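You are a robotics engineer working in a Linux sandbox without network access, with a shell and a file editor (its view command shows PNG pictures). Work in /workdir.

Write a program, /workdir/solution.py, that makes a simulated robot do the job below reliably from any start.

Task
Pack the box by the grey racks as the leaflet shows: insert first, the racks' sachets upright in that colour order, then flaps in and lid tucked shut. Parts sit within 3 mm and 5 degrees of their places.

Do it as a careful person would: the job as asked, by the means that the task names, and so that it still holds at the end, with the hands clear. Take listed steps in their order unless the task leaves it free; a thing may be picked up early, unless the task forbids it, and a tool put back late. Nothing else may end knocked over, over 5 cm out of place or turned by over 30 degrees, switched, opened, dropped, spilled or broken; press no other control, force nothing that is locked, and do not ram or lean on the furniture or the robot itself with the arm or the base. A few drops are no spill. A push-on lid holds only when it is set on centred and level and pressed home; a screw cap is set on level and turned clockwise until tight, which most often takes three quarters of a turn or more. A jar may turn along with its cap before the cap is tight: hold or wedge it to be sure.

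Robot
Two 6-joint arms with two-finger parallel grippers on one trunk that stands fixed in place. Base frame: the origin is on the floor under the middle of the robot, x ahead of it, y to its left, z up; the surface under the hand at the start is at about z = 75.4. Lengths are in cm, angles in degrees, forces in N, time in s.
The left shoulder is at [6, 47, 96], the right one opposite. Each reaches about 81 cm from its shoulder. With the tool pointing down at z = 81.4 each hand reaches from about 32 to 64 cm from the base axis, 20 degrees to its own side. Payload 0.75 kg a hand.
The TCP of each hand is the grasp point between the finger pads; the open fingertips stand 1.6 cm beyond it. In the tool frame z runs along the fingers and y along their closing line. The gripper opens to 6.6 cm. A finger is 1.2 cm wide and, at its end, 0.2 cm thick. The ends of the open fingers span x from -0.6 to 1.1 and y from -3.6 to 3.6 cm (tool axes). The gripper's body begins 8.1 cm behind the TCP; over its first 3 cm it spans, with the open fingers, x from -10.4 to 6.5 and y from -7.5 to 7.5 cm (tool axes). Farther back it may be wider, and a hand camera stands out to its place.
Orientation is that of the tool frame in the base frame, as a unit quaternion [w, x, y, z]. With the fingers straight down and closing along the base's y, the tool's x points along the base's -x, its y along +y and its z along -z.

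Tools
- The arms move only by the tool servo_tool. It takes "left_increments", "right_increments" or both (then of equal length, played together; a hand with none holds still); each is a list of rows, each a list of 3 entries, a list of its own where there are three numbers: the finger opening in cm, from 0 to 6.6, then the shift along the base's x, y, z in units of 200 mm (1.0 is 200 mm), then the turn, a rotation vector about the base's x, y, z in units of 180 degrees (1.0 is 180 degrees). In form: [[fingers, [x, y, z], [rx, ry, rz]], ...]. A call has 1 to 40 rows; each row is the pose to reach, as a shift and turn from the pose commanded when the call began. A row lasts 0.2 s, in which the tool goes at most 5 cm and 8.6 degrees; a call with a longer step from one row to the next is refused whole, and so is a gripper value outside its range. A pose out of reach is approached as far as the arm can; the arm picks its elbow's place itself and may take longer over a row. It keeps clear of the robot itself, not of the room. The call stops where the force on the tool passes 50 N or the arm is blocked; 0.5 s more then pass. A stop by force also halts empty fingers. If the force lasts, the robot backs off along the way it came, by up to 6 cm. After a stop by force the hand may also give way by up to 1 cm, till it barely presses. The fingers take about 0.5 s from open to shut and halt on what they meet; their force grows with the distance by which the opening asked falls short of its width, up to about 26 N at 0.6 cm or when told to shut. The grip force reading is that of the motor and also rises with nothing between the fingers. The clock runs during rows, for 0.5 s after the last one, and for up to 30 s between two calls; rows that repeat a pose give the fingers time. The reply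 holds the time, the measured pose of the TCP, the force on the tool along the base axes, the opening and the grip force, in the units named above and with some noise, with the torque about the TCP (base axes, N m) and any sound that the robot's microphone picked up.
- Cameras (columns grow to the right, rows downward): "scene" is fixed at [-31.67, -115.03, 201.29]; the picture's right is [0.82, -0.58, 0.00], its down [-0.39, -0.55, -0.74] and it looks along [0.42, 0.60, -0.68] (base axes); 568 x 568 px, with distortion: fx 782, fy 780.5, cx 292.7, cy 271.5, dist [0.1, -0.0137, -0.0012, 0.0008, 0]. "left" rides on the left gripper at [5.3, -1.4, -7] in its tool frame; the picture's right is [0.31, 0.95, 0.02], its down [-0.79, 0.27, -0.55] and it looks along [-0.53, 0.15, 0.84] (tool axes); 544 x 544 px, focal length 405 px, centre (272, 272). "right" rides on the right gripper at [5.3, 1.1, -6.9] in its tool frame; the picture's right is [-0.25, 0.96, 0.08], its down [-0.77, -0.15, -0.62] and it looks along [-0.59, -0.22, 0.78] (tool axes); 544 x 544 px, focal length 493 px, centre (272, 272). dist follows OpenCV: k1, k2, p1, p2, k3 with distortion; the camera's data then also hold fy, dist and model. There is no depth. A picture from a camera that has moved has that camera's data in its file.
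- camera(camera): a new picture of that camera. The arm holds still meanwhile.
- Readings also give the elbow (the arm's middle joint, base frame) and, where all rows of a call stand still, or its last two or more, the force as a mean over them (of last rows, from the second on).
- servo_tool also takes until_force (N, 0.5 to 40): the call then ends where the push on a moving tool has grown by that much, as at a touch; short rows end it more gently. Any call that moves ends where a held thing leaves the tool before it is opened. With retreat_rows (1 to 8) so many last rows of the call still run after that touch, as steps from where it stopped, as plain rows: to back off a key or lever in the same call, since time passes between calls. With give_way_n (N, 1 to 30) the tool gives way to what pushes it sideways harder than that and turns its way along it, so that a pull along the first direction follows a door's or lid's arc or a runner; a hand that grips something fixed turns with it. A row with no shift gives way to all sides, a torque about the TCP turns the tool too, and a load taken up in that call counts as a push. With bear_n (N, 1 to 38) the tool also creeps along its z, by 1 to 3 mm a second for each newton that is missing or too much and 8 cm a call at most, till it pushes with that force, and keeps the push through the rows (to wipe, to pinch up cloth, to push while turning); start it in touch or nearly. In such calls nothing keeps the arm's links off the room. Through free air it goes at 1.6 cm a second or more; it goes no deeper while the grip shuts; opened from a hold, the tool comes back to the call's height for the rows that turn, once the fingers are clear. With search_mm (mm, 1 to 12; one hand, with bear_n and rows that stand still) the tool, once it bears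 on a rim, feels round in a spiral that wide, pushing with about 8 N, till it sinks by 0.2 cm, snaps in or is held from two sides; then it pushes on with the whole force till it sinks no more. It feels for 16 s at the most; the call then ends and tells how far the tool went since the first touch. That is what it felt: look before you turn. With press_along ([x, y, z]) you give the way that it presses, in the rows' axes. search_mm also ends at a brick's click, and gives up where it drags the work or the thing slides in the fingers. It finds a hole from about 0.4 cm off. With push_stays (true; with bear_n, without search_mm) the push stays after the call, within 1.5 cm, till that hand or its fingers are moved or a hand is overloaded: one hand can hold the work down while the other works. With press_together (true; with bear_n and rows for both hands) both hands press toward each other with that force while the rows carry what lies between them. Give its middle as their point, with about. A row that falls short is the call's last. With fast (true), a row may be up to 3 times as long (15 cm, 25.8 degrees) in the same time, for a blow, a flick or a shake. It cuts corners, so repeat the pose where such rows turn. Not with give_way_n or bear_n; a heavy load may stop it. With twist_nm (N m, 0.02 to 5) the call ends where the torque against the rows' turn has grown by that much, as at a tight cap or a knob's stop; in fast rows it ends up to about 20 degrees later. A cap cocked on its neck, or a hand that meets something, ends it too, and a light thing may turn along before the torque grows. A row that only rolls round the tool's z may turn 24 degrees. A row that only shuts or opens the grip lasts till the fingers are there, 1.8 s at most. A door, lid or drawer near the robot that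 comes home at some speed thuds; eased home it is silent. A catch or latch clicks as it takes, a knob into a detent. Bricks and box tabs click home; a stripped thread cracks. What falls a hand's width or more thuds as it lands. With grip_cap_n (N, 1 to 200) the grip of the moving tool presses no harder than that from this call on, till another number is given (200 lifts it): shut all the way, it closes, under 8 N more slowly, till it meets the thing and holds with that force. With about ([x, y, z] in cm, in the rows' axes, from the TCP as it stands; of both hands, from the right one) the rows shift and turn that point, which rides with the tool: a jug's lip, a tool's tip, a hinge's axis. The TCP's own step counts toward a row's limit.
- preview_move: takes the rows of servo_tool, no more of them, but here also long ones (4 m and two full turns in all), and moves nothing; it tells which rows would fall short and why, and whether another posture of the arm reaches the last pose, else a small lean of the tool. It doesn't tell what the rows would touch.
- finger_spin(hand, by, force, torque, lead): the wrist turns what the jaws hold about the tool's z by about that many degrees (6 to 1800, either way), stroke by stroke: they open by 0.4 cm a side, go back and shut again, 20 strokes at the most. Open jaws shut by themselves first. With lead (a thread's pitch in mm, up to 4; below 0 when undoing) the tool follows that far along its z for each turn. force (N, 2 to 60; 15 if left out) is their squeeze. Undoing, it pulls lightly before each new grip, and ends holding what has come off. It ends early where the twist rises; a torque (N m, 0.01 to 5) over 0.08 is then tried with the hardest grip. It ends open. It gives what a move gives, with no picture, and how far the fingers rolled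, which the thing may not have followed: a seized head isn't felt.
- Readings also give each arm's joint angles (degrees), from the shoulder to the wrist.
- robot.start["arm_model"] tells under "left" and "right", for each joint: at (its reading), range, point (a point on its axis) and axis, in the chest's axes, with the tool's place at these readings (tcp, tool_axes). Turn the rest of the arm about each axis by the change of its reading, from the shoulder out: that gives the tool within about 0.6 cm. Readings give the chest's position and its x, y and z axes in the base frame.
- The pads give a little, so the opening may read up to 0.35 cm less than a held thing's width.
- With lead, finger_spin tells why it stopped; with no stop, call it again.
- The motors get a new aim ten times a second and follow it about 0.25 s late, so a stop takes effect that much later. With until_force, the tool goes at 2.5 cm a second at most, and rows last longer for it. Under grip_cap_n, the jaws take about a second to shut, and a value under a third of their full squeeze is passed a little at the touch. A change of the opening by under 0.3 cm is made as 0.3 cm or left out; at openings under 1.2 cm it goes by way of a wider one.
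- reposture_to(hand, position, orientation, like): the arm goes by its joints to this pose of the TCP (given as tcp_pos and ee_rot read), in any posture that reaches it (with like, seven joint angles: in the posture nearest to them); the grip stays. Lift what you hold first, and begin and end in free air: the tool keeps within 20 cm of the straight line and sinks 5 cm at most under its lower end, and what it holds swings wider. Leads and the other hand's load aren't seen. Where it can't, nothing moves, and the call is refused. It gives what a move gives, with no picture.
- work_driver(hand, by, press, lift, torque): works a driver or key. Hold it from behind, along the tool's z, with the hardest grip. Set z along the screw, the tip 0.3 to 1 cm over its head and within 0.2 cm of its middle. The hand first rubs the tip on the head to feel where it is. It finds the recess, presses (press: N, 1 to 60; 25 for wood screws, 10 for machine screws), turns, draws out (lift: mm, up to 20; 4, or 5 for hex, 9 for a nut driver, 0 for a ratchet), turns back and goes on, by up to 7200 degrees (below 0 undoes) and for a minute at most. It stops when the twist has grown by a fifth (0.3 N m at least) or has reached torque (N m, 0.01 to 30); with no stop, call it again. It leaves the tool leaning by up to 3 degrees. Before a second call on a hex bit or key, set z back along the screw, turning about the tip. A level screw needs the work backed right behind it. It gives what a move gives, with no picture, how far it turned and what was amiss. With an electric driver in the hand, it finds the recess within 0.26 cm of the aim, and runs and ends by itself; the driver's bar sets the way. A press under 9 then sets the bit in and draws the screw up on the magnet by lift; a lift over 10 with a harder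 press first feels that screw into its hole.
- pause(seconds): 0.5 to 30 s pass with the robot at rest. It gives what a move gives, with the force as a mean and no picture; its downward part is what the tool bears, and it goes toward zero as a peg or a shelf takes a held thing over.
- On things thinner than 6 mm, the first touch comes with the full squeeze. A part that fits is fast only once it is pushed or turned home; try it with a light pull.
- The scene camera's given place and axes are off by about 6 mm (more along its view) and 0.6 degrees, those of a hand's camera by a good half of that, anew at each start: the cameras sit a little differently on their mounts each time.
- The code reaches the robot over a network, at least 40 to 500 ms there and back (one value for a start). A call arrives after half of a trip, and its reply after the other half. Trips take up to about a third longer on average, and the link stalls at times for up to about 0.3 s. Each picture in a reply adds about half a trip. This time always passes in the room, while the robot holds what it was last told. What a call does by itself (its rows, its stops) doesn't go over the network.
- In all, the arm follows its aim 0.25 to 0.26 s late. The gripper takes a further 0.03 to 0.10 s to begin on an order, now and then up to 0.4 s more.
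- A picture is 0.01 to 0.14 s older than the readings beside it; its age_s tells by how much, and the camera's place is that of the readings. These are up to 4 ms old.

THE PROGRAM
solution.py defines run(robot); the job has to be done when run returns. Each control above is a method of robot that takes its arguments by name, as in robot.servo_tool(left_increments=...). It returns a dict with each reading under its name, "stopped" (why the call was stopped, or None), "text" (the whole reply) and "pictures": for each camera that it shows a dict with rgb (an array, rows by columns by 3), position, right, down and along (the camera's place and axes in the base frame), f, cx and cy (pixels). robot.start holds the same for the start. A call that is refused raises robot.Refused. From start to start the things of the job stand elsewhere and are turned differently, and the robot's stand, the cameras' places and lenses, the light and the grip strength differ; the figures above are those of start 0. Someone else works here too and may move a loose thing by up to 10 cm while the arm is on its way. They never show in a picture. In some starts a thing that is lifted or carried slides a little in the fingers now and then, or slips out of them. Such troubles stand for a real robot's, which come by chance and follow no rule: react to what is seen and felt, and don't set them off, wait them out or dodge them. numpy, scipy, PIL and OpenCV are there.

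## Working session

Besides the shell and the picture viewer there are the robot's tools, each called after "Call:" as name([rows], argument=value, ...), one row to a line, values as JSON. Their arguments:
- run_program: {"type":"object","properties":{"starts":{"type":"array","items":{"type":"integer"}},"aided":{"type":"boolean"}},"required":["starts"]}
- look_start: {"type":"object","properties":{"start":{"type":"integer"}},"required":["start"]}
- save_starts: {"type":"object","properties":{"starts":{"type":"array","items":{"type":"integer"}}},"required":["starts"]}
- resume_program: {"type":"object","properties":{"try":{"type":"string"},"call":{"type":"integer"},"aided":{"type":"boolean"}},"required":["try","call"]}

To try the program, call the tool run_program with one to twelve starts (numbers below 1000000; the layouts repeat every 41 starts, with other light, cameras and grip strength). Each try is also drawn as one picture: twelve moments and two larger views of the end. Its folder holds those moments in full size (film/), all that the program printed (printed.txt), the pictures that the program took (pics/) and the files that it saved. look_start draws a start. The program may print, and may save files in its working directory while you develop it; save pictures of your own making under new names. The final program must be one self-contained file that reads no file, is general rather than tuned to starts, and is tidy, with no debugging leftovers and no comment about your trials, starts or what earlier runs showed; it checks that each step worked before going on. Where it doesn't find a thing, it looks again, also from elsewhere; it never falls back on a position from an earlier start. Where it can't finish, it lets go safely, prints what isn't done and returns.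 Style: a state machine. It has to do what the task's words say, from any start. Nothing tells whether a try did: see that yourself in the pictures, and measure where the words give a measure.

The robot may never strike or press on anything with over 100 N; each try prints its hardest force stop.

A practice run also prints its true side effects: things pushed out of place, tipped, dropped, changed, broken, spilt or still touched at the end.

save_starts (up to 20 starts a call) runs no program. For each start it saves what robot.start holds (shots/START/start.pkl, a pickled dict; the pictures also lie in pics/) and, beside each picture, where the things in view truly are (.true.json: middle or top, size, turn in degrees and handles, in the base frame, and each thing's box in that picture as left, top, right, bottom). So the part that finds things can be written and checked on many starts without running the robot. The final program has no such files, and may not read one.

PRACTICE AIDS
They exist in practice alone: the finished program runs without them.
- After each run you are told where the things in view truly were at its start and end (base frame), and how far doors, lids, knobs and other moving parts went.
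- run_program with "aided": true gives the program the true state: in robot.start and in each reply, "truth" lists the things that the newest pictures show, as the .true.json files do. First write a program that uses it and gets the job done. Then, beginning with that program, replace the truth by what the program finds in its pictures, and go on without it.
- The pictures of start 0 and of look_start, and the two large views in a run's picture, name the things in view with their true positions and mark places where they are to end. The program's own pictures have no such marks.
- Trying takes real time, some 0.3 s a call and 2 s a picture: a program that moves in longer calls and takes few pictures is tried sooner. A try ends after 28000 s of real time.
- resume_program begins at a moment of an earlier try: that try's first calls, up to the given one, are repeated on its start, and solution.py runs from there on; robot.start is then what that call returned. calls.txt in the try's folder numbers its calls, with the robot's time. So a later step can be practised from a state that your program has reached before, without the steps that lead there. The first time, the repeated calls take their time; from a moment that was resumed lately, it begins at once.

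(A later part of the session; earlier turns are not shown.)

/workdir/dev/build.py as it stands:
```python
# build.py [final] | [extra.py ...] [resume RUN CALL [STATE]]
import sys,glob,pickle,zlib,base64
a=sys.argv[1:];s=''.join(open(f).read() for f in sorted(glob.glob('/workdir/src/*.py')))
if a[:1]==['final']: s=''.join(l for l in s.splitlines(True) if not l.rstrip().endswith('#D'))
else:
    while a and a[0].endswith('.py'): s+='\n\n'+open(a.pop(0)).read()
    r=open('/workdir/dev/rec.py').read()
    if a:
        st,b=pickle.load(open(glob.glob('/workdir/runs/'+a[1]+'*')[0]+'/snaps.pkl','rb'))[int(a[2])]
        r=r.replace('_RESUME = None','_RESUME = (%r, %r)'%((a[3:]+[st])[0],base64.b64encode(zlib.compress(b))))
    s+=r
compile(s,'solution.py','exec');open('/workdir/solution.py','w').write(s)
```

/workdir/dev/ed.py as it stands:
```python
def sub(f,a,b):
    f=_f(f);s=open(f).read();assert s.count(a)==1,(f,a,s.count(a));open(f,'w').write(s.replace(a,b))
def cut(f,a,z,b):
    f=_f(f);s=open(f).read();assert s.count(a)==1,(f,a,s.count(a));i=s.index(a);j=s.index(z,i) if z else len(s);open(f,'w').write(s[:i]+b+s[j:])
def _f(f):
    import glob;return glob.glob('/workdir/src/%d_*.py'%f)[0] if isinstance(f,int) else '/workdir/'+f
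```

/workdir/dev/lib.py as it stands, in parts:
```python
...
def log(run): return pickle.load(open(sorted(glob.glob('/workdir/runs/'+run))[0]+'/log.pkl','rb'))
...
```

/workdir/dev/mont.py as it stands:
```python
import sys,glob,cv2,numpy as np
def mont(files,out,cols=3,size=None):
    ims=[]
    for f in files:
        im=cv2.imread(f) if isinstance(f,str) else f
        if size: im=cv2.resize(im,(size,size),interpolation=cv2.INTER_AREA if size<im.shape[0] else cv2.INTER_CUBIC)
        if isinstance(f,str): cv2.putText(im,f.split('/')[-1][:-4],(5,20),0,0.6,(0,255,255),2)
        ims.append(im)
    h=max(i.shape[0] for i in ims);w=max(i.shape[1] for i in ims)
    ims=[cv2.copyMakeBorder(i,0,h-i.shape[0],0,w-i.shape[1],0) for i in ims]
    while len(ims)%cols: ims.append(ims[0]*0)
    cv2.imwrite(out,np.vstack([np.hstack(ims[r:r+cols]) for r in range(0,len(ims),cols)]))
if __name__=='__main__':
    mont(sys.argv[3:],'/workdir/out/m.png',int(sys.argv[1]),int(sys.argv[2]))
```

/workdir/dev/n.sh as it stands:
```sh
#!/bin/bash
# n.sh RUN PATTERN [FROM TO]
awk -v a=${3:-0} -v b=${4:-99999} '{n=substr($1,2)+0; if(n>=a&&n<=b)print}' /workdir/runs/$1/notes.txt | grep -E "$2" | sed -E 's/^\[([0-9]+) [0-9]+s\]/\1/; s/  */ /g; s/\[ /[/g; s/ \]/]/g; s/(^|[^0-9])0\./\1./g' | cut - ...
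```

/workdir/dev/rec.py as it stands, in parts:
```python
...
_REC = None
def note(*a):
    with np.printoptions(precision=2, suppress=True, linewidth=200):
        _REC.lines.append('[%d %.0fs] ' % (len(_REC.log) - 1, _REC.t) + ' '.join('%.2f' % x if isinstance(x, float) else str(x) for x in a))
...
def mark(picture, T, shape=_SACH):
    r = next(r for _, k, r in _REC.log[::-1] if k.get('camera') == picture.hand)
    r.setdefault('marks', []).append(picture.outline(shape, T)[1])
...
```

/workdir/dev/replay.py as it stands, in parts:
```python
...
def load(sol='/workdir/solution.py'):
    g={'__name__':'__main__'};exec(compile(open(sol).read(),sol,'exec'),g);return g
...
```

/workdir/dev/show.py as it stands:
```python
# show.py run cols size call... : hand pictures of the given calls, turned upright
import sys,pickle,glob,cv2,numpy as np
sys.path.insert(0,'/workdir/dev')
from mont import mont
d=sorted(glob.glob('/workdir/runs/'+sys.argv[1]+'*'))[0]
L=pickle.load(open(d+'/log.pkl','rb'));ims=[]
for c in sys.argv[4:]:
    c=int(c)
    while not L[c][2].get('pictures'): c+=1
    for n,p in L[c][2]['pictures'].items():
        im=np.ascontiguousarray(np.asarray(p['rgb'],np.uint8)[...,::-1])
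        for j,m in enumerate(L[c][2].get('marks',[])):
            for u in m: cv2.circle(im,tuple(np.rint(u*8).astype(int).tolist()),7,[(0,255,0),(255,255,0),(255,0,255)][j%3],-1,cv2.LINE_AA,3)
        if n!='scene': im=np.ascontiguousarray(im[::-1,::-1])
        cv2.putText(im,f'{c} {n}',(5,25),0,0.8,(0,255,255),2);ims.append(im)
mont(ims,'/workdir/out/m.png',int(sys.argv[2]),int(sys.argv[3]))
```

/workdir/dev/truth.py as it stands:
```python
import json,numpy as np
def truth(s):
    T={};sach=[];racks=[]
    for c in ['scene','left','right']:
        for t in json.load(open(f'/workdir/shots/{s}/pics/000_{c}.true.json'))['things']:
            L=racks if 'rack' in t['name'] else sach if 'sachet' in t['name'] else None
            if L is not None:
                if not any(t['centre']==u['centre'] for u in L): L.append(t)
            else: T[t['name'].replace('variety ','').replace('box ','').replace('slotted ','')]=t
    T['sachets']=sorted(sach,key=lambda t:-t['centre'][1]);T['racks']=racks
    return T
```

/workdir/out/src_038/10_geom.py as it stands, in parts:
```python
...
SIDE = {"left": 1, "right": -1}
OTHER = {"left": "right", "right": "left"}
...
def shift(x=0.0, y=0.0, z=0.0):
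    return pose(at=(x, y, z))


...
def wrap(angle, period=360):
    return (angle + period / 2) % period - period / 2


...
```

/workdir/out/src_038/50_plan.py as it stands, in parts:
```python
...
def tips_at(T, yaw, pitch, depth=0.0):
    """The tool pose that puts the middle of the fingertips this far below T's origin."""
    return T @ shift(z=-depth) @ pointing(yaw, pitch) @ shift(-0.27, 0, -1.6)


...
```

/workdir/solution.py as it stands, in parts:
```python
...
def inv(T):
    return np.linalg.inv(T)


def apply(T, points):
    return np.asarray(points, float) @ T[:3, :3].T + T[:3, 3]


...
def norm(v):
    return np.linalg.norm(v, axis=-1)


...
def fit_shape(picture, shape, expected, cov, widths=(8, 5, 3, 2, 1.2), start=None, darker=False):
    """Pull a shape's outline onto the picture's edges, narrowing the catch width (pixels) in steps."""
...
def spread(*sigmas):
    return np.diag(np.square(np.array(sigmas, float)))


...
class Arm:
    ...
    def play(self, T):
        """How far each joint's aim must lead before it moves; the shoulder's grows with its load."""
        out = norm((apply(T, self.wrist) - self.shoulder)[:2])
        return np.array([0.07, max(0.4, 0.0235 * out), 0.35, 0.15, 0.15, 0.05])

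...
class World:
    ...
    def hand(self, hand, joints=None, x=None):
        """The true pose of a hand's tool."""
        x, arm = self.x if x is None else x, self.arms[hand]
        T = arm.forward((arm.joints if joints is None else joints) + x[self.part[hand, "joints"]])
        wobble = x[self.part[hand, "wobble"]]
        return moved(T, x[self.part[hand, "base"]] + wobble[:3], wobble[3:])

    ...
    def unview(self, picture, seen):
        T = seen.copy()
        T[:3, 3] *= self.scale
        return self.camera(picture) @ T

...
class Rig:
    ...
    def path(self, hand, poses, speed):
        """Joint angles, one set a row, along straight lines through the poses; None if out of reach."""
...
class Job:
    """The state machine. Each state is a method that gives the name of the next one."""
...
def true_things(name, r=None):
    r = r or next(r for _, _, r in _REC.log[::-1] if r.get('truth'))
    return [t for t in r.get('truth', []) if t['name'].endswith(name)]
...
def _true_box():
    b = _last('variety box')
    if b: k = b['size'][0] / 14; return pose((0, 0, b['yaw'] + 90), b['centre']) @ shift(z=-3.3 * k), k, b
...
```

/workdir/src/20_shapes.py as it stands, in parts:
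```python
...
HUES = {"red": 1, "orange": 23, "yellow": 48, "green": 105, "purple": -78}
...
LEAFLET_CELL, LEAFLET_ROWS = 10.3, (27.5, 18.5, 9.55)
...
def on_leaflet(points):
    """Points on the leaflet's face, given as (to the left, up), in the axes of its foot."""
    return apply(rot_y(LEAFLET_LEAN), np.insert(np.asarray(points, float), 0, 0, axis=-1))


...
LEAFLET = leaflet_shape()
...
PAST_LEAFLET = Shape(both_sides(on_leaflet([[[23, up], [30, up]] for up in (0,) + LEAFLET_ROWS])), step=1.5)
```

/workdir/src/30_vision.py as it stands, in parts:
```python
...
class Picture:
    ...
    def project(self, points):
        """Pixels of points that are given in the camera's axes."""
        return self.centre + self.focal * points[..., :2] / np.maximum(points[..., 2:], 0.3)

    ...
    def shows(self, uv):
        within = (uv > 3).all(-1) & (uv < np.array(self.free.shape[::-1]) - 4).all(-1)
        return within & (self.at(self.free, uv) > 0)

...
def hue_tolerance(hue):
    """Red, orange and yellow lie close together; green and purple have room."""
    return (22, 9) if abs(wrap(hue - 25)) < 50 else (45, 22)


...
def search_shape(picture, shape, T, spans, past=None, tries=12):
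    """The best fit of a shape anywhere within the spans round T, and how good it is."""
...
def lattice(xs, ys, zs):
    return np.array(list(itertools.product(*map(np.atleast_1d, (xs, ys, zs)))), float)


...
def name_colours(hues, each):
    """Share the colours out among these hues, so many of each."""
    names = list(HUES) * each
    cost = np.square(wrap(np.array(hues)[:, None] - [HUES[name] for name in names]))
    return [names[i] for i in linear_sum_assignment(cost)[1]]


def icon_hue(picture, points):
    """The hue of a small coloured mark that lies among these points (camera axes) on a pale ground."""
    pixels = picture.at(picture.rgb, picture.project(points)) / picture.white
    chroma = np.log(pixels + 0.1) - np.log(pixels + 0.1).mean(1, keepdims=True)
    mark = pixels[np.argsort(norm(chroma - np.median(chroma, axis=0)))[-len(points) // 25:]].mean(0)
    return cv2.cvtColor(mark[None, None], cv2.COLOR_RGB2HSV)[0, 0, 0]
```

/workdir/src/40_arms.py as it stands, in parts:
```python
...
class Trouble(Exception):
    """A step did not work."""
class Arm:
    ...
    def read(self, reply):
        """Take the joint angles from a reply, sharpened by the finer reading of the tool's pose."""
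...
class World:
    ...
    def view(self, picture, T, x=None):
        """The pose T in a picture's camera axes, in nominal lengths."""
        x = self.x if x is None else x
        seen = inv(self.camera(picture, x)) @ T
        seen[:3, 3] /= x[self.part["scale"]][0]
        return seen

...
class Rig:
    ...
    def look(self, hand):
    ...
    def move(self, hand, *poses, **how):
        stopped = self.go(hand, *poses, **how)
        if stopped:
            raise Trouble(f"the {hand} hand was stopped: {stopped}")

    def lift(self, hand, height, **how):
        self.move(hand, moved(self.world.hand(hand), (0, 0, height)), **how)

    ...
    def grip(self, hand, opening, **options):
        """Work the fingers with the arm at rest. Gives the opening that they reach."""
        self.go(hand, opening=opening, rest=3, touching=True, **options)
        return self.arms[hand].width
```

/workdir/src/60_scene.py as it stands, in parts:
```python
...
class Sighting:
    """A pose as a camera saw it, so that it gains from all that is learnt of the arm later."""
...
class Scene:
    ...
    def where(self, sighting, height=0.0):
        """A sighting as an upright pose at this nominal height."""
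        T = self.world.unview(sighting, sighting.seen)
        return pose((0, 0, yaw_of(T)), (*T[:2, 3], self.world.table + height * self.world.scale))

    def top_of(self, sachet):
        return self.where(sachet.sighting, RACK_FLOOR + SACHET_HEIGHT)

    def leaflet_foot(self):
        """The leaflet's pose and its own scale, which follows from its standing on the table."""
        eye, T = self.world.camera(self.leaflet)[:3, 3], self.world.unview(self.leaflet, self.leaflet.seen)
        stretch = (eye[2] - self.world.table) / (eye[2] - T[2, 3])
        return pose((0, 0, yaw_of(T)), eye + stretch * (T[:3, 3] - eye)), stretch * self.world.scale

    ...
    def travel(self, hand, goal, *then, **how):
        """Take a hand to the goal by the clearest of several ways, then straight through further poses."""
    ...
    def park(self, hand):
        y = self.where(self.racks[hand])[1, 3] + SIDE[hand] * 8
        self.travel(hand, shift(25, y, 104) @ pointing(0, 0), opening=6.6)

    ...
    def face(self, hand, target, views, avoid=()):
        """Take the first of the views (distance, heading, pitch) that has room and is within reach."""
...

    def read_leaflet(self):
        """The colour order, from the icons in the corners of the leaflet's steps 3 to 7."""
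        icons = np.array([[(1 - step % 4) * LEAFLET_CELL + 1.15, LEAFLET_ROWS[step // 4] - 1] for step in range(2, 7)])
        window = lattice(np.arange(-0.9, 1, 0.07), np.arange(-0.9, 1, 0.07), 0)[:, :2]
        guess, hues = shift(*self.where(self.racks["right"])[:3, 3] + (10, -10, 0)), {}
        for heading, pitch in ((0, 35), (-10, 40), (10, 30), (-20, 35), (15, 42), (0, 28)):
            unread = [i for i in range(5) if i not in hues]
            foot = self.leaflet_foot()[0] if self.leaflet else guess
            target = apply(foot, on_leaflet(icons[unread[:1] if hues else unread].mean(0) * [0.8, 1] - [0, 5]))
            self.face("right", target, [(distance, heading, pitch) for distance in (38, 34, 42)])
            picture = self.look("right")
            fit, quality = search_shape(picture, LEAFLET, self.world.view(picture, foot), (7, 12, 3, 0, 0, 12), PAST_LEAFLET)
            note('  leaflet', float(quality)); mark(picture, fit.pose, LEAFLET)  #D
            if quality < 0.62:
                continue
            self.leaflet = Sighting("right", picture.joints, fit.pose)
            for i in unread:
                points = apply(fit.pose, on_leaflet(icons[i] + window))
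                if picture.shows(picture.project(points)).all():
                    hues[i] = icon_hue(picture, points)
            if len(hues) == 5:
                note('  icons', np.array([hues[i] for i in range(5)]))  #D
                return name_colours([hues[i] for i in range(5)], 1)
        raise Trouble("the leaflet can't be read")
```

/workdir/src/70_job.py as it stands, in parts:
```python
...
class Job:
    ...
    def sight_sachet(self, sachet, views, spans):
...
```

View /workdir/out/m.png

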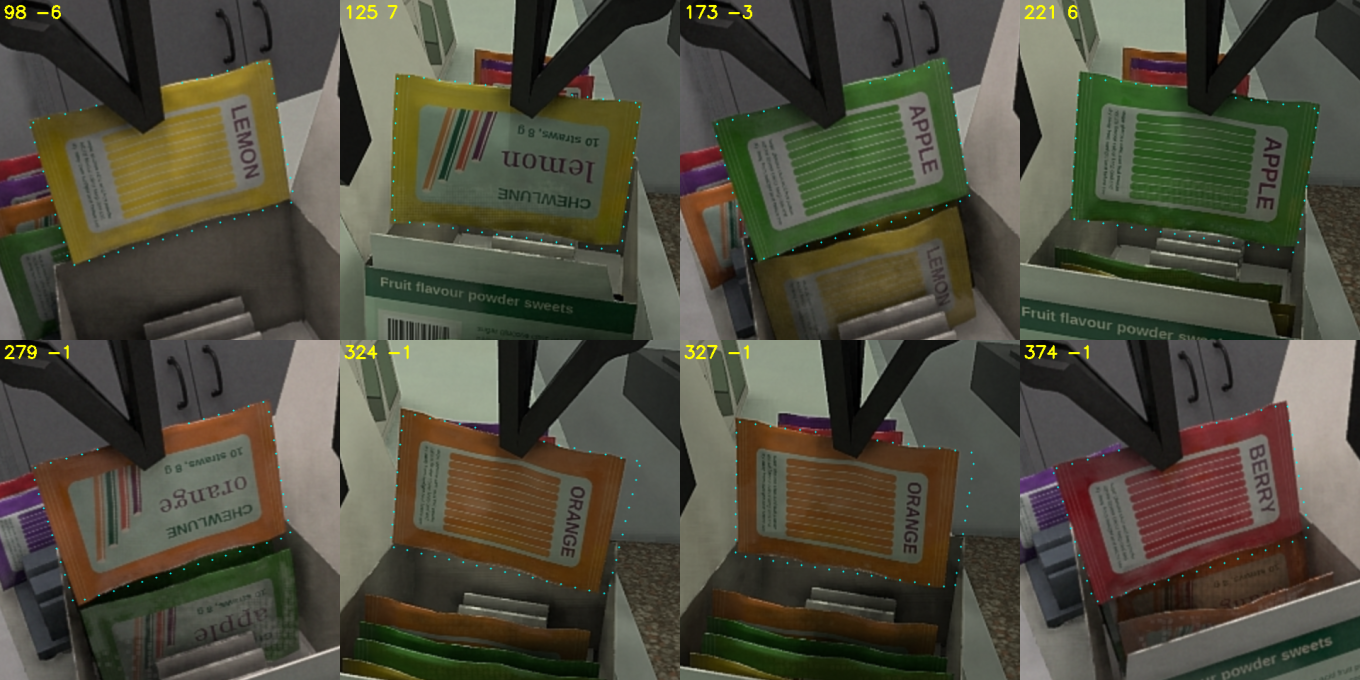

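```bash
cd /workdir && for r in runs/042* runs/038*; do grep -h "icons\|'orange'" $r/notes.txt | cut -c1-90; done; W=140 dev/n.sh 042_start10 "measure|search|held|TEXT|STOP" 276 330 | head -30; python3 dev/show.py 042_start10 3 544 $(grep "  leaflet" runs/042_start10/notes.txt | sed -E 's/^\[([0-9]+).*/\1/')
```

```text
[15 24s]   icons [ 20.83  43.37 352.25 348.78 265.92]
[39 77s] ['yellow', 'green', 'orange', 'red', 'purple'] ['yl', 'yr', 'gl', 'gr', 'ol', 'or
[11 15s]   icons [ 21.75  49.51 120.15 355.59 279.92]
[35 58s] ['orange', 'yellow', 'green', 'red', 'purple'] ['ol', 'or', 'yl', 'yr', 'gl', 'gl
[11 14s]   icons [ 24.45  47.75 104.19 356.11 278.14]
[35 55s] ['orange', 'yellow', 'green', 'red', 'purple'] ['or', 'or', 'yl', 'yr', 'gl', 'gr
[11 14s]   icons [ 26.85  54.93 115.42   1.67 271.51]
[35 56s] ['orange', 'yellow', 'green', 'red', 'purple'] ['ol', 'or', 'yl', 'yr', 'gr', 'gr
[9 11s]   icons [ 22.2   50.12 121.91 354.06 278.45]
[33 55s] ['orange', 'yellow', 'green', 'red', 'purple'] ['ol', 'or', 'yl', 'yr', 'gl', 'gl
[13 17s]   icons [ 24.32  52.61 104.03 355.92 277.7 ]
[37 59s] ['orange', 'yellow', 'green', 'red', 'purple'] ['or', 'or', 'yl', 'yr', 'gl', 'gr
278 measure box left .87 280 [.09 .03 .07 -.28 -.06 .19] -> [39.02 -2. -14.51] z 74.94 k 1.006
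279 held .81 [.01 . -.14 -1. -. .01]
279 measure box right .89 209 [.08 .11 .05 .11 .12 -.24] -> [39.03 -1.99 -14.57] z 74.95 k 1.006
288 measure box left .87 229 [. .01 .02 -.03 .05 .23] -> [39.04 -1.99 -14.39] z 74.95 k 1.006
290 measure box left .89 204 [-.07 -.02 -. .01 .07 -.11] -> [39.02 -1.99 -14.43] z 74.96 k 1.006
306 measure box left .87 233 [.03 . -.02 -.07 .06 .16] -> [39.04 -1.99 -14.29] z 74.96 k 1.006
308 measure box left .86 218 [-.07 -.05 -.02 -.16 .15 -.12] -> [39.02 -2. -14.34] z 74.96 k 1.005
323 measure box right .89 204 [.08 -.03 -.04 .06 . -.12] -> [39.04 -2.01 -14.39] z 74.95 k 1.005
324 held .58 [-.54 . -.16 -1. -4. -.03]
324 measure box left .89 206 [-.14 .11 . .11 .37 .02] -> [39.04 -2. -14.41] z 74.96 k 1.006
326 measure box right .89 223 [.03 -.02 -.03 .01 -.05 .05] -> [39.05 -2. -14.4] z 74.96 k 1.006
327 held .59 [-. . -.09 -1. . -.01]
327 measure box left .88 201 [-.02 .02 .02 .05 .18 -.03] -> [39.06 -2. -14.42] z 74.97 k 1.006
```

View /workdir/out/m.png

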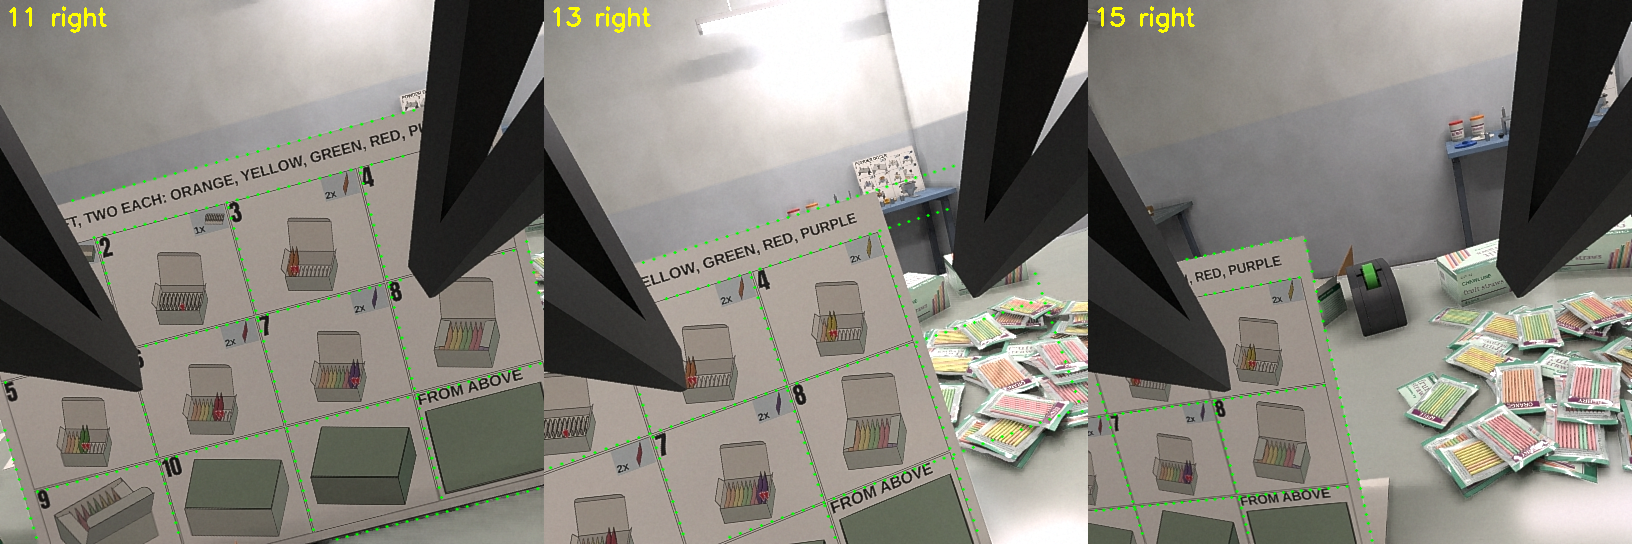

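```bash
cd /workdir && W=125 dev/n.sh 042_start10 "CMP|TRACE (low|off|in)|GRIP|PINCH|TEXT|STOP|== set_s|width|sight" 262 530 | sed 's/prev.*\] \[/[/'; python3 - <<'E'
import os,re;os.chdir('/workdir');exec(open('dev/lib.py').read())
L=log('042_start10')
for c in (316,320,324):
  print([(t['centre'],t['corners']) for t in L[c][2]['truth'] if t['name']=='orange sachet' and (t['centre'][2]>80 or t['centre'][1]<-20)])
E
```

```text
266 sight .75 [-. .08 . . . .]
268 sight .44 [-. . -. . . 1.]
273 pitch 20 width .22
275 == set_sachet 4 left
279 CMP sachet mine [-.15 .76 10.42] true-mine [.03 .14 -.1]
282 TRACE low ctl [.03 .02 .87 -.15] true [.12 .11 4.22 nan] [39.0, -2.2, 78.2] -104.00 0
286 TRACE off ctl [.25 -.02 6.26 -.47] true [.12 .11 3.32 7.83] [39.0, -2.2, 78.2] -104.00 0
294 TRACE in ctl [.02 .39 -. -.] true [.02 .09 3.32 7.5] [39.0, -2.2, 78.2] -104.00 0
295 GRIP .08
300 TRACE low ctl [.22 -.19 .34 -.41] true [.36 -.15 3.72 -3.01] [39.0, -2.1, 78.2] -104.00 0
304 TRACE off ctl [.3 -.31 5.75 -.34] true [.36 -.15 3.32 -3.93] [39.0, -2.1, 78.2] -104.00 0
311 sight .84 [. . . -. . .]
313 sight .66 [-. . -. . . .]
318 pitch 20 width .00
320 == set_sachet 5 right
324 CMP sachet mine [-.39 -.73 10.72] true-mine [.47 -.39 -.1]
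327 CMP sachet mine [-.11 -.68 10.45] true-mine [.47 -.37 -.13]
333 TRACE low ctl [.23 -.09 .3 -.03] true [.47 -.07 3.82 nan] [39.2, -2.3, 78.2] -103.00 0
337 TRACE off ctl [.25 .07 5.63 -.06] true [] [39.3, -2.5, 78.2] -104.00 0
346 TRACE in ctl [.44 -.44 -. .] true [] [39.3, -2.5, 78.2] -104.00 0
347 GRIP .00
350 TRACE low ctl [.07 -. .16 .16] true [] [39.3, -2.5, 78.2] -104.00 0
354 TRACE off ctl [.05 .32 5.44 -.09] true [] [39.3, -2.5, 78.2] -104.00 0
361 sight .71 [-.13 .14 . -. -. -.]
363 sight .41 [. -.08 . . . -2.]
368 pitch 20 width .22
370 == set_sachet 6 left
374 CMP sachet mine [-.1 -1.73 10.06] true-mine [-.02 .15 -.04]
380 TRACE low ctl [. .03 .72 -.05] true [-.07 -. 4.72 nan] [39.6, -1.6, 78.2] -104.00 0
384 TRACE off ctl [.13 -.12 6.15 -.22] true [-.19 .42 4.82 nan] [39.7, -1.5, 78.2] -103.00 0
392 TRACE in ctl [-.16 -.58 -. -.] true [-.17 .32 4.72 nan] [39.7, -1.5, 78.2] -103.00 0
393 GRIP .22
398 TRACE low ctl [-.02 .12 .14 .05] true [-.03 .12 4.92 nan] [39.8, -1.1, 78.2] -103.00 0
402 TRACE off ctl [.25 -.17 5.4 .07] true [-.03 .12 5.02 -32.9] [39.8, -1.1, 78.2] -103.00 0
409 sight .70 [-. -.08 -. . . -.]
411 sight .52 [. . . -. -. 1.]
416 pitch 20 width .05
418 == set_sachet 7 right
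422 CMP sachet mine [-.03 -3.1 10.77] true-mine [-.02 .22 .05]
426 TRACE low ctl [-.05 .02 .44 -.22] true [-.14 -.78 3.92 15.9] [39.8, -1.1, 78.2] -103.00 0
430 TRACE off ctl [.06 .21 5.63 -.24] true [] [39.8, -1.1, 78.2] -103.00 0
439 TRACE in ctl [-.16 .6 . -.] true [] [39.8, -1.1, 78.2] -103.00 0
441 PINCH .19
444 TRACE off ctl [-.04 .29 5.23 .05] true [] [39.8, -1.1, 78.2] -103.00 0
451 sight .71 [-.08 .16 -. . . -.]
453 sight .42 [. -.08 . . . -1.]
458 pitch 25 width .19
460 == set_sachet 8 left
464 CMP sachet mine [.15 -4.26 10.46] true-mine [.02 -.02 .06]
470 TRACE low ctl [-. .07 .84 .03] true [-.15 .11 5.02 nan] [39.9, -1.1, 78.2] -103.00 0
474 TRACE off ctl [-. .02 5.74 -.17] true [-.32 -.04 4.52 nan] [39.9, -1.1, 78.2] -103.00 0
482 TRACE in ctl [.06 .95 . .] true [-.32 -.04 4.52 nan] [39.9, -1.1, 78.2] -103.00 0
483 GRIP .16
485 TRACE low ctl [.06 .1 .29 .33] true [-.45 -.37 4.62 19.9] [39.9, -1.1, 78.2] -103.00 0
489 TRACE off ctl [-.06 -.49 5.91 -.31] true [-.5 -.59 4.52 16.82] [39.9, -1.1, 78.2] -103.00 0
496 sight .40 [-.08 -.08 . -. . 1.]
498 sight .29 [. -. . -. . .]
503 pitch 20 width .00
505 == set_sachet 9 right
509 CMP sachet mine [-.15 -5.75 10.63] true-mine [-.08 -.36 .09]
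515 TRACE low ctl [.06 -.02 .5 .4] true [-.21 -.58 4.52 nan] [39.9, -1.2, 78.2] -103.00 0
519 TRACE off ctl [.24 -.28 5.12 -.44] true [-.3 -.67 4.62 nan] [39.7, -1.9, 78.2] -102.00 0
[([38.3, -30.9, 78.7], [[33.6, -30.9, 75.7], [33.6, -31.0, 81.7], [42.9, -30.9, 81.7], [42.9, -30.8, 75.7]])]
[([38.2, -31.3, 87.5], [[33.5, -30.4, 90.5], [42.7, -32.5, 89.3], [42.7, -32.2, 84.5], [33.7, -30.1, 84.5]])]
[([38.8, -3.2, 85.5], [[34.4, -1.3, 88.3], [43.0, -5.1, 86.2], [43.2, -4.9, 82.7], [34.4, -1.2, 88.3]])]
```

```bash
cd /workdir && cp solution.py runs/042_start10/ && cat > dev/an11.py <<'E'
import sys;sys.path.insert(0,'dev');from replay import *
np.set_printoptions(precision=2,suppress=True,linewidth=200)
for run,sol in (('038_start0','038_start0'),('042_start10','042_start10')):
    g=load(f'runs/{sol}/solution.py');D=[];g['D']=D
    exec('''
_ss=search_sachet;_run0=Job.run;_cmp=compare
def search_sachet(p,hue,T,spans,depth=3.2):
    global LAST
    r=_ss(p,hue,T,spans,depth)
    if depth>5 and spans[0]==2:
        T0=_ss(p,hue,T,spans)[0]
        LAST=p,T0,fit_shape(p,_SACH,T0,spread(.4,.07,.3,5,3,5),(6,5,4,3,2))
    return r
def compare(job,name,T):
    global LAST
    if name!='sachet' or LAST is None: return
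    p,T0,f=LAST;LAST=None;w=job.world
    t=min(true_things('sachet'),key=lambda t:norm(t['centre']-T[:3,3]));B,k,_=_true_box();c=apply(inv(B),t['corners']+[t['centre']])
    M,M0=(inv(job.scene.box)@w.unview(p,X) for X in (f.pose,T0));a,b=apply(inv(M),c),apply(inv(M0),c);lo=a[:,2]<-4.4
    D.append((job.sachet.hand[0],'%.2f'%f.support,f.change.round(1),'centre',a[4]+[0,0,2.95*k],'bottom',a[lo,1],'unfitted',b[4,1].round(2),b[lo,1]))
''',g)
    play(g,run)
    for a in D: print(*a)
E
python3 dev/an11.py | sed 's/  */ /g; s/\[ /[/g'
```

```text
l 0.90 [0.2 0. -0. 2.4 3.2 6.9] centre [-0.02 0.06 0.09] bottom [-0.03 0.31] unfitted 0.19 [-0.34 1.12]
r 0.91 [0. -0. 0.1 -3.3 3.3 -7.5] centre [0.07 -0.11 -0. ] bottom [-0.1 0.13] unfitted -0.29 [-1.06 0.46]
r 0.92 [0. -0. 0. -3.6 2.4 -8.1] centre [0.06 -0.15 -0.08] bottom [-0.01 0.09] unfitted -0.36 [0.26 0.36]
l 0.92 [0.1 0. 0. -1.4 1. 4.7] centre [-0.1 0.17 0.05] bottom [-0.09 -0.05] unfitted 0.1 [-0.6 0.19]
r 0.92 [0.1 -0. -0. -6.1 1.7 -2.5] centre [-0.01 0.11 0.01] bottom [0.01 0.06] unfitted -0.22 [-0.43 -0.79]
r 0.91 [-0. -0. 0.1 1.4 0.4 3.3] centre [-0.04 -0.12 -0.03] bottom [-0.27 0.3 ] unfitted -0.06 [-0.4 0.7]
r 0.91 [-0.1 -0. 0.1 1.7 -0.4 5.3] centre [0. -0.12 -0.05] bottom [-0.21 0.31] unfitted -0.04 [-0.47 0.91]
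l 0.92 [-0. -0. -0. -3.2 0.6 -1.1] centre [-0.08 0.08 0.01] bottom [0.65 -0.26] unfitted -0.08 [0.4 -0.67]
r 0.90 [-0. -0. 0.1 -1. 0.9 4.3] centre [-0.08 -0.16 -0.11] bottom [-0.08 0.18] unfitted -0.25 [-0.56 0.39]
l 0.93 [0.4 -0. 0.1 1.8 -0.7 -1.2] centre [-0.01 0.02 0.05] bottom [0.28] unfitted 0.11 [0.56]
l 0.93 [0.2 0. 0.1 1. 1.9 5.6] centre [0. 0.13 -0.03] bottom [-0.09] unfitted 0.18 [-0.45]
l 0.92 [-0. -0. 0. -2.8 0.2 0.8] centre [-0.02 0.04 0.07] bottom [-0.33 -0.45] unfitted -0.11 [-0.69 -0.68]
r 0.92 [-0. 0. -0. 6.4 0.2 2. ] centre [-0.19 -0.11 0.04] bottom [0.27 -0.23] unfitted 0.24 [1.1 0.28]
l 0.92 [0. 0. 0.1 -2.6 -0.5 1.4] centre [-0.07 0.16 -0.01] bottom [-0.1 -0.43] unfitted 0.02 [-0.49 -0.59]
r 0.93 [-0.1 0. 0.1 4.1 -0.4 2.1] centre [-0.06 0.07 0.01] bottom [0.45 0.51] unfitted 0.28 [1.05 0.77]
l 0.92 [0. -0. -0. 0.9 0.5 1.8] centre [-0.02 0.14 -0.02] bottom [-0.24] unfitted 0.18 [-0.3]
r 0.91 [0. -0. 0. -3.9 2.9 -8.5] centre [0.08 -0.11 -0.05] bottom [0.22] unfitted -0.35 [-0.89]
r 0.91 [0.6 -0. 0. -3.3 2.1 -9.5] centre [0.1 -0.17 -0.05] bottom [0.04 0.18] unfitted -0.38 [0.46 0.58]
l 0.92 [0.1 0. 0. 1. 1.8 3.4] centre [-0.04 0.09 0.01] bottom [-0.26] unfitted 0.14 [-0.43]
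r 0.91 [-0.1 0. -0. 6. -0.7 2.5] centre [-0.05 0.23 0.13] bottom [0.37 0.75] unfitted 0.54 [1.19 1.17]
l 0.92 [0.1 -0. 0. 0.4 0.3 3. ] centre [0.03 0.1 0.04] bottom [-0.28 -0.25] unfitted 0.12 [-0.48 0.02]
r 0.91 [0.1 -0. 0.1 -0.2 3.2 -5.8] centre [-0.04 -0.57 0.28] bottom [-1.17 -0.92] unfitted -0.58 [-0.7 -1.4]
```

```bash
cd /workdir && python3 - <<'E'
exec(open('/workdir/dev/ed.py').read())
cut(60,"    def read_leaflet(",None,'''    def view_leaflet(self, foot, point, heading, pitch):
        views = [(distance, heading, pitch) for distance in (38, 34, 42)]
        self.face("right", apply(foot, on_leaflet(point * [0.8, 1] - [0, 5])), views)
        return self.look("right")

    def read_leaflet(self):
        """The colour order, from the icons in the corners of the leaflet's steps 3 to 7."""
        icons = np.array([[(1 - step % 4) * LEAFLET_CELL + 1.15, LEAFLET_ROWS[step // 4] - 1] for step in range(2, 7)])
        window, world = lattice(np.arange(-0.9, 1, 0.07), np.arange(-0.9, 1, 0.07), 0)[:, :2], self.world
        guess = shift(*self.where(self.racks["right"])[:3, 3] + (10, -10, 0))
        for aside, heading, pitch in ((0, 0, 35), (5, -10, 40), (-5, 10, 30), (0, -20, 35), (10, 0, 42), (-10, 0, 28)):
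            picture, hues = self.view_leaflet(guess @ shift(y=aside), icons.mean(0), heading, pitch), {}
            fit, quality = search_shape(picture, LEAFLET, world.view(picture, guess), (7, 12, 3, 0, 0, 12), PAST_LEAFLET)
            note('  leaflet', float(quality)); mark(picture, fit.pose, LEAFLET)  #D
            if quality < 0.62:
                continue
            self.leaflet = Sighting("right", picture.joints, fit.pose)
            for looks_left in (3, 2, 1, 0):
                for i, icon in enumerate(icons):
                    points = apply(fit.pose, on_leaflet(icon + window))
                    if fit.support > 0.62 and picture.shows(picture.project(points)).all():
                        hues.setdefault(i, icon_hue(picture, points))
                hidden = [icon for i, icon in enumerate(icons) if i not in hues]
                if not hidden or not looks_left:
                    break
                picture = self.view_leaflet(self.leaflet_foot()[0], hidden[0], heading, pitch)
                expected = world.view(picture, world.unview(self.leaflet, self.leaflet.seen))
                fit, _ = search_shape(picture, LEAFLET, expected, (0, 3, 3, 0, 0, 0), tries=3)
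                note('  leaflet again', float(fit.support)); mark(picture, fit.pose, LEAFLET)  #D
            if not hidden:
                hues = [hues[i] for i in range(5)]
                order = name_colours(hues, 1)
                note('  icons', np.array(hues))  #D
                if all(abs(wrap(hue - HUES[name])) < 0.7 * hue_tolerance(hue)[0] for hue, name in zip(hues, order)):
                    return order
        raise Trouble("the leaflet can't be read")
''')
E
cat > dev/p_grip.py <<'E'
def _grips(self):
    scene, world, rig = self.scene, self.world, self.rig
    for i, sachet in enumerate(sorted(scene.sachets, key=lambda s: s.hand)):
        hand, pitch = sachet.hand, 20
        bite, opening = [(1.1, .2), (1.5, .3), (1.1, .3), (1.5, .15), (1.5, .4)][i % 5]
        if i % 5 == 0: scene.park(OTHER[hand])
        self.sight_sachet(sachet, [(d, SIDE[hand] * heading, 8) for heading in (-55, -40, 55) for d in (22, 26)], (2, 1.2, 0, 0, 0, 6))
        top = scene.top_of(sachet)
        scene.travel(hand, tips_at(top, 0, pitch, -2.5), opening=2)
        rig.move(hand, tips_at(top, 0, pitch, -0.6), speed=5, rest=0)
        rig.move(hand, tips_at(top, 0, pitch, bite), speed=4.5, rest=0)
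        def show(tag):
            r = _REC.log[-1][2]; T = world.hand(hand) @ inv(tips_at(np.eye(4), 0, pitch))
            t = min(true_things('sachet'), key=lambda t: norm(t['centre'] - T[:3, 3] + [0, 0, 1.7])); c = apply(inv(T), t['corners'] + [t['centre']])
            k = np.linalg.lstsq(np.c_[c[:, [0, 2]], np.ones(5)], c[:, 1], rcond=None)[0]
            note('G', hand[0], bite, opening, tag, r[hand + '_gripper_width'], r[hand + '_grip_force'], 'yaw,tilt', np.degrees(k[:2]).round(1), 'c', c[4], 'bot', c[c[:, 2] < c[4, 2] - 2, 1])
        rig.grip(hand, opening, grip_cap_n=200)
        rig.lift(hand, 4, speed=5, rest=3); scene.look(hand); show('soft')
        if opening >= .3: rig.grip(hand, 0, grip_cap_n=9); show('hard')
        rig.lift(hand, -3.7, speed=5); rig.grip(hand, 1.6); rig.lift(hand, 5)
    return 'done'
Job.place_box = _grips
E
python3 dev/build.py dev/p_grip.py
```

```text
(no output)
```

Call:
run_program(starts=[10,0], aided=true)

```text
start 10: the program ran to its end; ended at 94 s after 48 calls; force stops 0; side effects: vb sachet1 is still touched; picture: runs/043_start10/film.png
truly, at the start (base frame, cm): variety box middle [46.9, -1.5, 78.2], turned -104.0 degrees; slotted insert middle [54.4, 17.9, 76.2], turned -97.0 degrees; orange sachet middle [38.3, -30.9, 78.7]; orange sachet middle [37.5, 11.6, 78.7]; lemon sachet middle [38.4, 20.9, 78.7]; lemon sachet middle [37.3, -21.6, 78.7]; apple sachet middle [37.2, 8.5, 78.7]; apple sachet middle [37.3, -18.5, 78.7]; berry sachet middle [38.1, 17.8, 78.7]; berry sachet middle [37.4, -24.7, 78.7]; grape sachet middle [37.8, 14.7, 78.7]; grape sachet middle [37.5, -27.8, 78.7]; variety box right dust flap middle [45.3, -9.0, 82.6], turned to 118.0 degrees (shut 0.0, open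 150.0); sachet rack middle [37.4, -24.7, 76.3], turned -88.0 degrees; variety box tuck flap middle [56.0, -3.8, 91.9], turned to 62.0 degrees (shut 10.0, open 80.0); variety box lid middle [54.1, -3.3, 86.4], turned to 115.0 degrees (shut 0.0, open 115.0)
truly, at the end (base frame, cm): variety box middle [46.9, -1.5, 78.2], turned -104.0 degrees; slotted insert middle [54.4, 17.9, 76.2], turned -97.0 degrees; orange sachet middle [38.3, -30.9, 78.7]; orange sachet middle [37.5, 11.6, 82.2]; lemon sachet middle [38.4, 20.9, 78.7]; lemon sachet middle [37.3, -21.6, 78.7]; apple sachet middle [37.2, 8.5, 78.7]; apple sachet middle [37.3, -18.5, 78.7]; berry sachet middle [38.1, 17.8, 78.7]; berry sachet middle [37.4, -24.7, 78.7]; grape sachet middle [37.8, 14.7, 78.7]; grape sachet middle [37.5, -27.8, 78.7]; sachet rack middle [37.8, 14.7, 76.3], turned -96.0 degrees; variety box left dust flap middle [49.0, 5.8, 82.6], turned to 118.0 degrees (shut 0.0, open 150.0); variety box lid middle [54.1, -3.3, 86.4], turned to 115.0 degrees (shut 0.0, open 115.0); variety box tuck flap middle [56.0, -3.8, 91.9], turned to 62.0 degrees (shut 10.0, open 80.0)
truly, parts that move: variety box right dust flap turns from 0 (shut) to 150 (open) degrees: 118 at the start, 118 to 118 on the way, 118 at the end; variety box tuck flap turns from 10 (shut) to 80 (open) degrees: 62 at the start, 62 to 62 on the way, 62 at the end; variety box lid turns from 0 (shut) to 115 (open) degrees: 115 at the start, 115 to 115 on the way, 115 at the end; variety box left dust flap turns from 0 (shut) to 150 (open) degrees: 118 at the start, 118 to 118 on the way, 118 at the end
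e 1751, in show
    note('G', hand[0], bite, opening, tag, r[hand + '_gripper_width'], r[hand + '_grip_force'], 'yaw,tilt', np.degrees(k[:2]).round(1), 'c', c[4], 'bot', c[c[:, 2] < c[4, 2] - 2, 1])
                                           ~^^^^^^^^^^^^^^^^^^^^^^^^^
KeyError: 'left_gripper_width'

start 0: the program ran to its end; ended at 69 s after 43 calls; force stops 0; side effects: none; picture: runs/043_start0/film.png
truly, at the start (base frame, cm): variety box middle [42.1, -5.0, 78.7], turned -96.0 degrees; slotted insert middle [48.4, 19.1, 76.7], turned 73.0 degrees; orange sachet middle [34.6, 16.8, 79.1]; orange sachet middle [32.5, -28.4, 79.1]; lemon sachet middle [35.6, 19.8, 79.1]; lemon sachet middle [31.4, -31.3, 79.1]; apple sachet middle [34.8, -22.6, 79.1]; apple sachet middle [33.7, -25.5, 79.1]; berry sachet middle [37.6, 25.7, 79.1]; berry sachet middle [35.9, -19.7, 79.1]; grape sachet middle [33.6, 13.9, 79.1]; grape sachet middle [37.5, 22.4, 79.1]; variety box left dust flap middle [43.1, 2.5, 83.1], turned to 118.0 degrees (shut 0.0, open 150.0); variety box right dust flap middle [41.5, -12.6, 83.1], turned to 118.0 degrees (shut 0.0, open 150.0); variety box tuck flap middle [51.3, -6.0, 92.4], turned to 62.0 degrees (shut 10.0, open 80.0); variety box lid middle [49.4, -5.8, 86.8], turned to 115.0 degrees (shut 0.0, open 115.0)
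truly, at the end (base frame, cm): variety box middle [42.1, -5.0, 78.7], turned -96.0 degrees; slotted insert middle [48.4, 19.1, 76.7], turned 73.0 degrees; orange sachet middle [32.4, 17.4, 79.1]; orange sachet middle [32.5, -28.4, 79.1]; lemon sachet middle [35.6, 19.8, 79.1]; lemon sachet middle [31.4, -31.3, 79.1]; apple sachet middle [34.8, -22.6, 79.1]; apple sachet middle [33.7, -25.5, 79.1]; berry sachet middle [37.6, 25.7, 79.1]; berry sachet middle [35.9, -19.7, 79.1]; grape sachet middle [33.6, 13.9, 79.1]; grape sachet middle [37.5, 22.4, 79.1]; sachet rack middle [35.6, 19.8, 76.8], turned -109.0 degrees; variety box left dust flap middle [43.1, 2.5, 83.1], turned to 118.0 degrees (shut 0.0, open 150.0); variety box lid middle [49.4, -5.8, 86.8], turned to 115.0 degrees (shut 0.0, open 115.0); leaflet middle [48.4, -34.2, 89.1], turned -90.0 degrees
truly, parts that move: variety box left dust flap turns from 0 (shut) to 150 (open) degrees: 118 at the start, 118 to 118 on the way, 118 at the end; variety box right dust flap turns from 0 (shut) to 150 (open) degrees: 118 at the start, 118 to 118 on the way, 118 at the end; variety box tuck flap turns from 10 (shut) to 80 (open) degrees: 62 at the start, 62 to 62 on the way, 62 at the end; variety box lid turns from 0 (shut) to 115 (open) degrees: 115 at the start, 115 to 115 on the way, 115 at the end
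^^^^^^^^^^^^^^^^^^^^^^^^^^^^^^^^^^^^^^^^^^^^^^^^
  File "solution.py", line 829, in move
    raise Trouble(f"the {hand} hand was stopped: {stopped}")
<run_path>.Trouble: the left hand was stopped: stopped in row 8 (left hand): the held thing left the tool; the commanded pose is now the measured one
```

```bash
cd /workdir && for s in 10 0; do dev/n.sh 043_start$s "leaflet|icons|STOP|TEXT|Trouble"; done; for s in 10 0; do dev/n.sh 043_start$s "\] G "; done | cut -d' ' -f3- | sort -s -k2,3
```

```text
11 leaflet .75
13 leaflet again .90
15 leaflet again .90
15 icons [21.17 44.9 112.22 349.05 266.84]
46 STOPPED stopped in row 2 (left hand): the held thing left the tool; the commanded pose is now the measured one
46 TEXT stopped in row 2 (left hand): the held thing left the tool; the commanded pose is now the measured one
7 leaflet .73
9 leaflet again .91
11 leaflet again .89
11 icons [27.02 53.03 114.49 .58 271.44]
43 STOPPED stopped in row 8 (left hand): the held thing left the tool; the commanded pose is now the measured one
43 TEXT stopped in row 8 (left hand): the held thing left the tool; the commanded pose is now the measured one
 raise Trouble(f"the {hand} hand was stopped: {stopped}")
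<run_path>.Trouble: the left hand was stopped: stopped in row 8 (left hand): the held thing left the tool; the commanded pose is now the measured one
```

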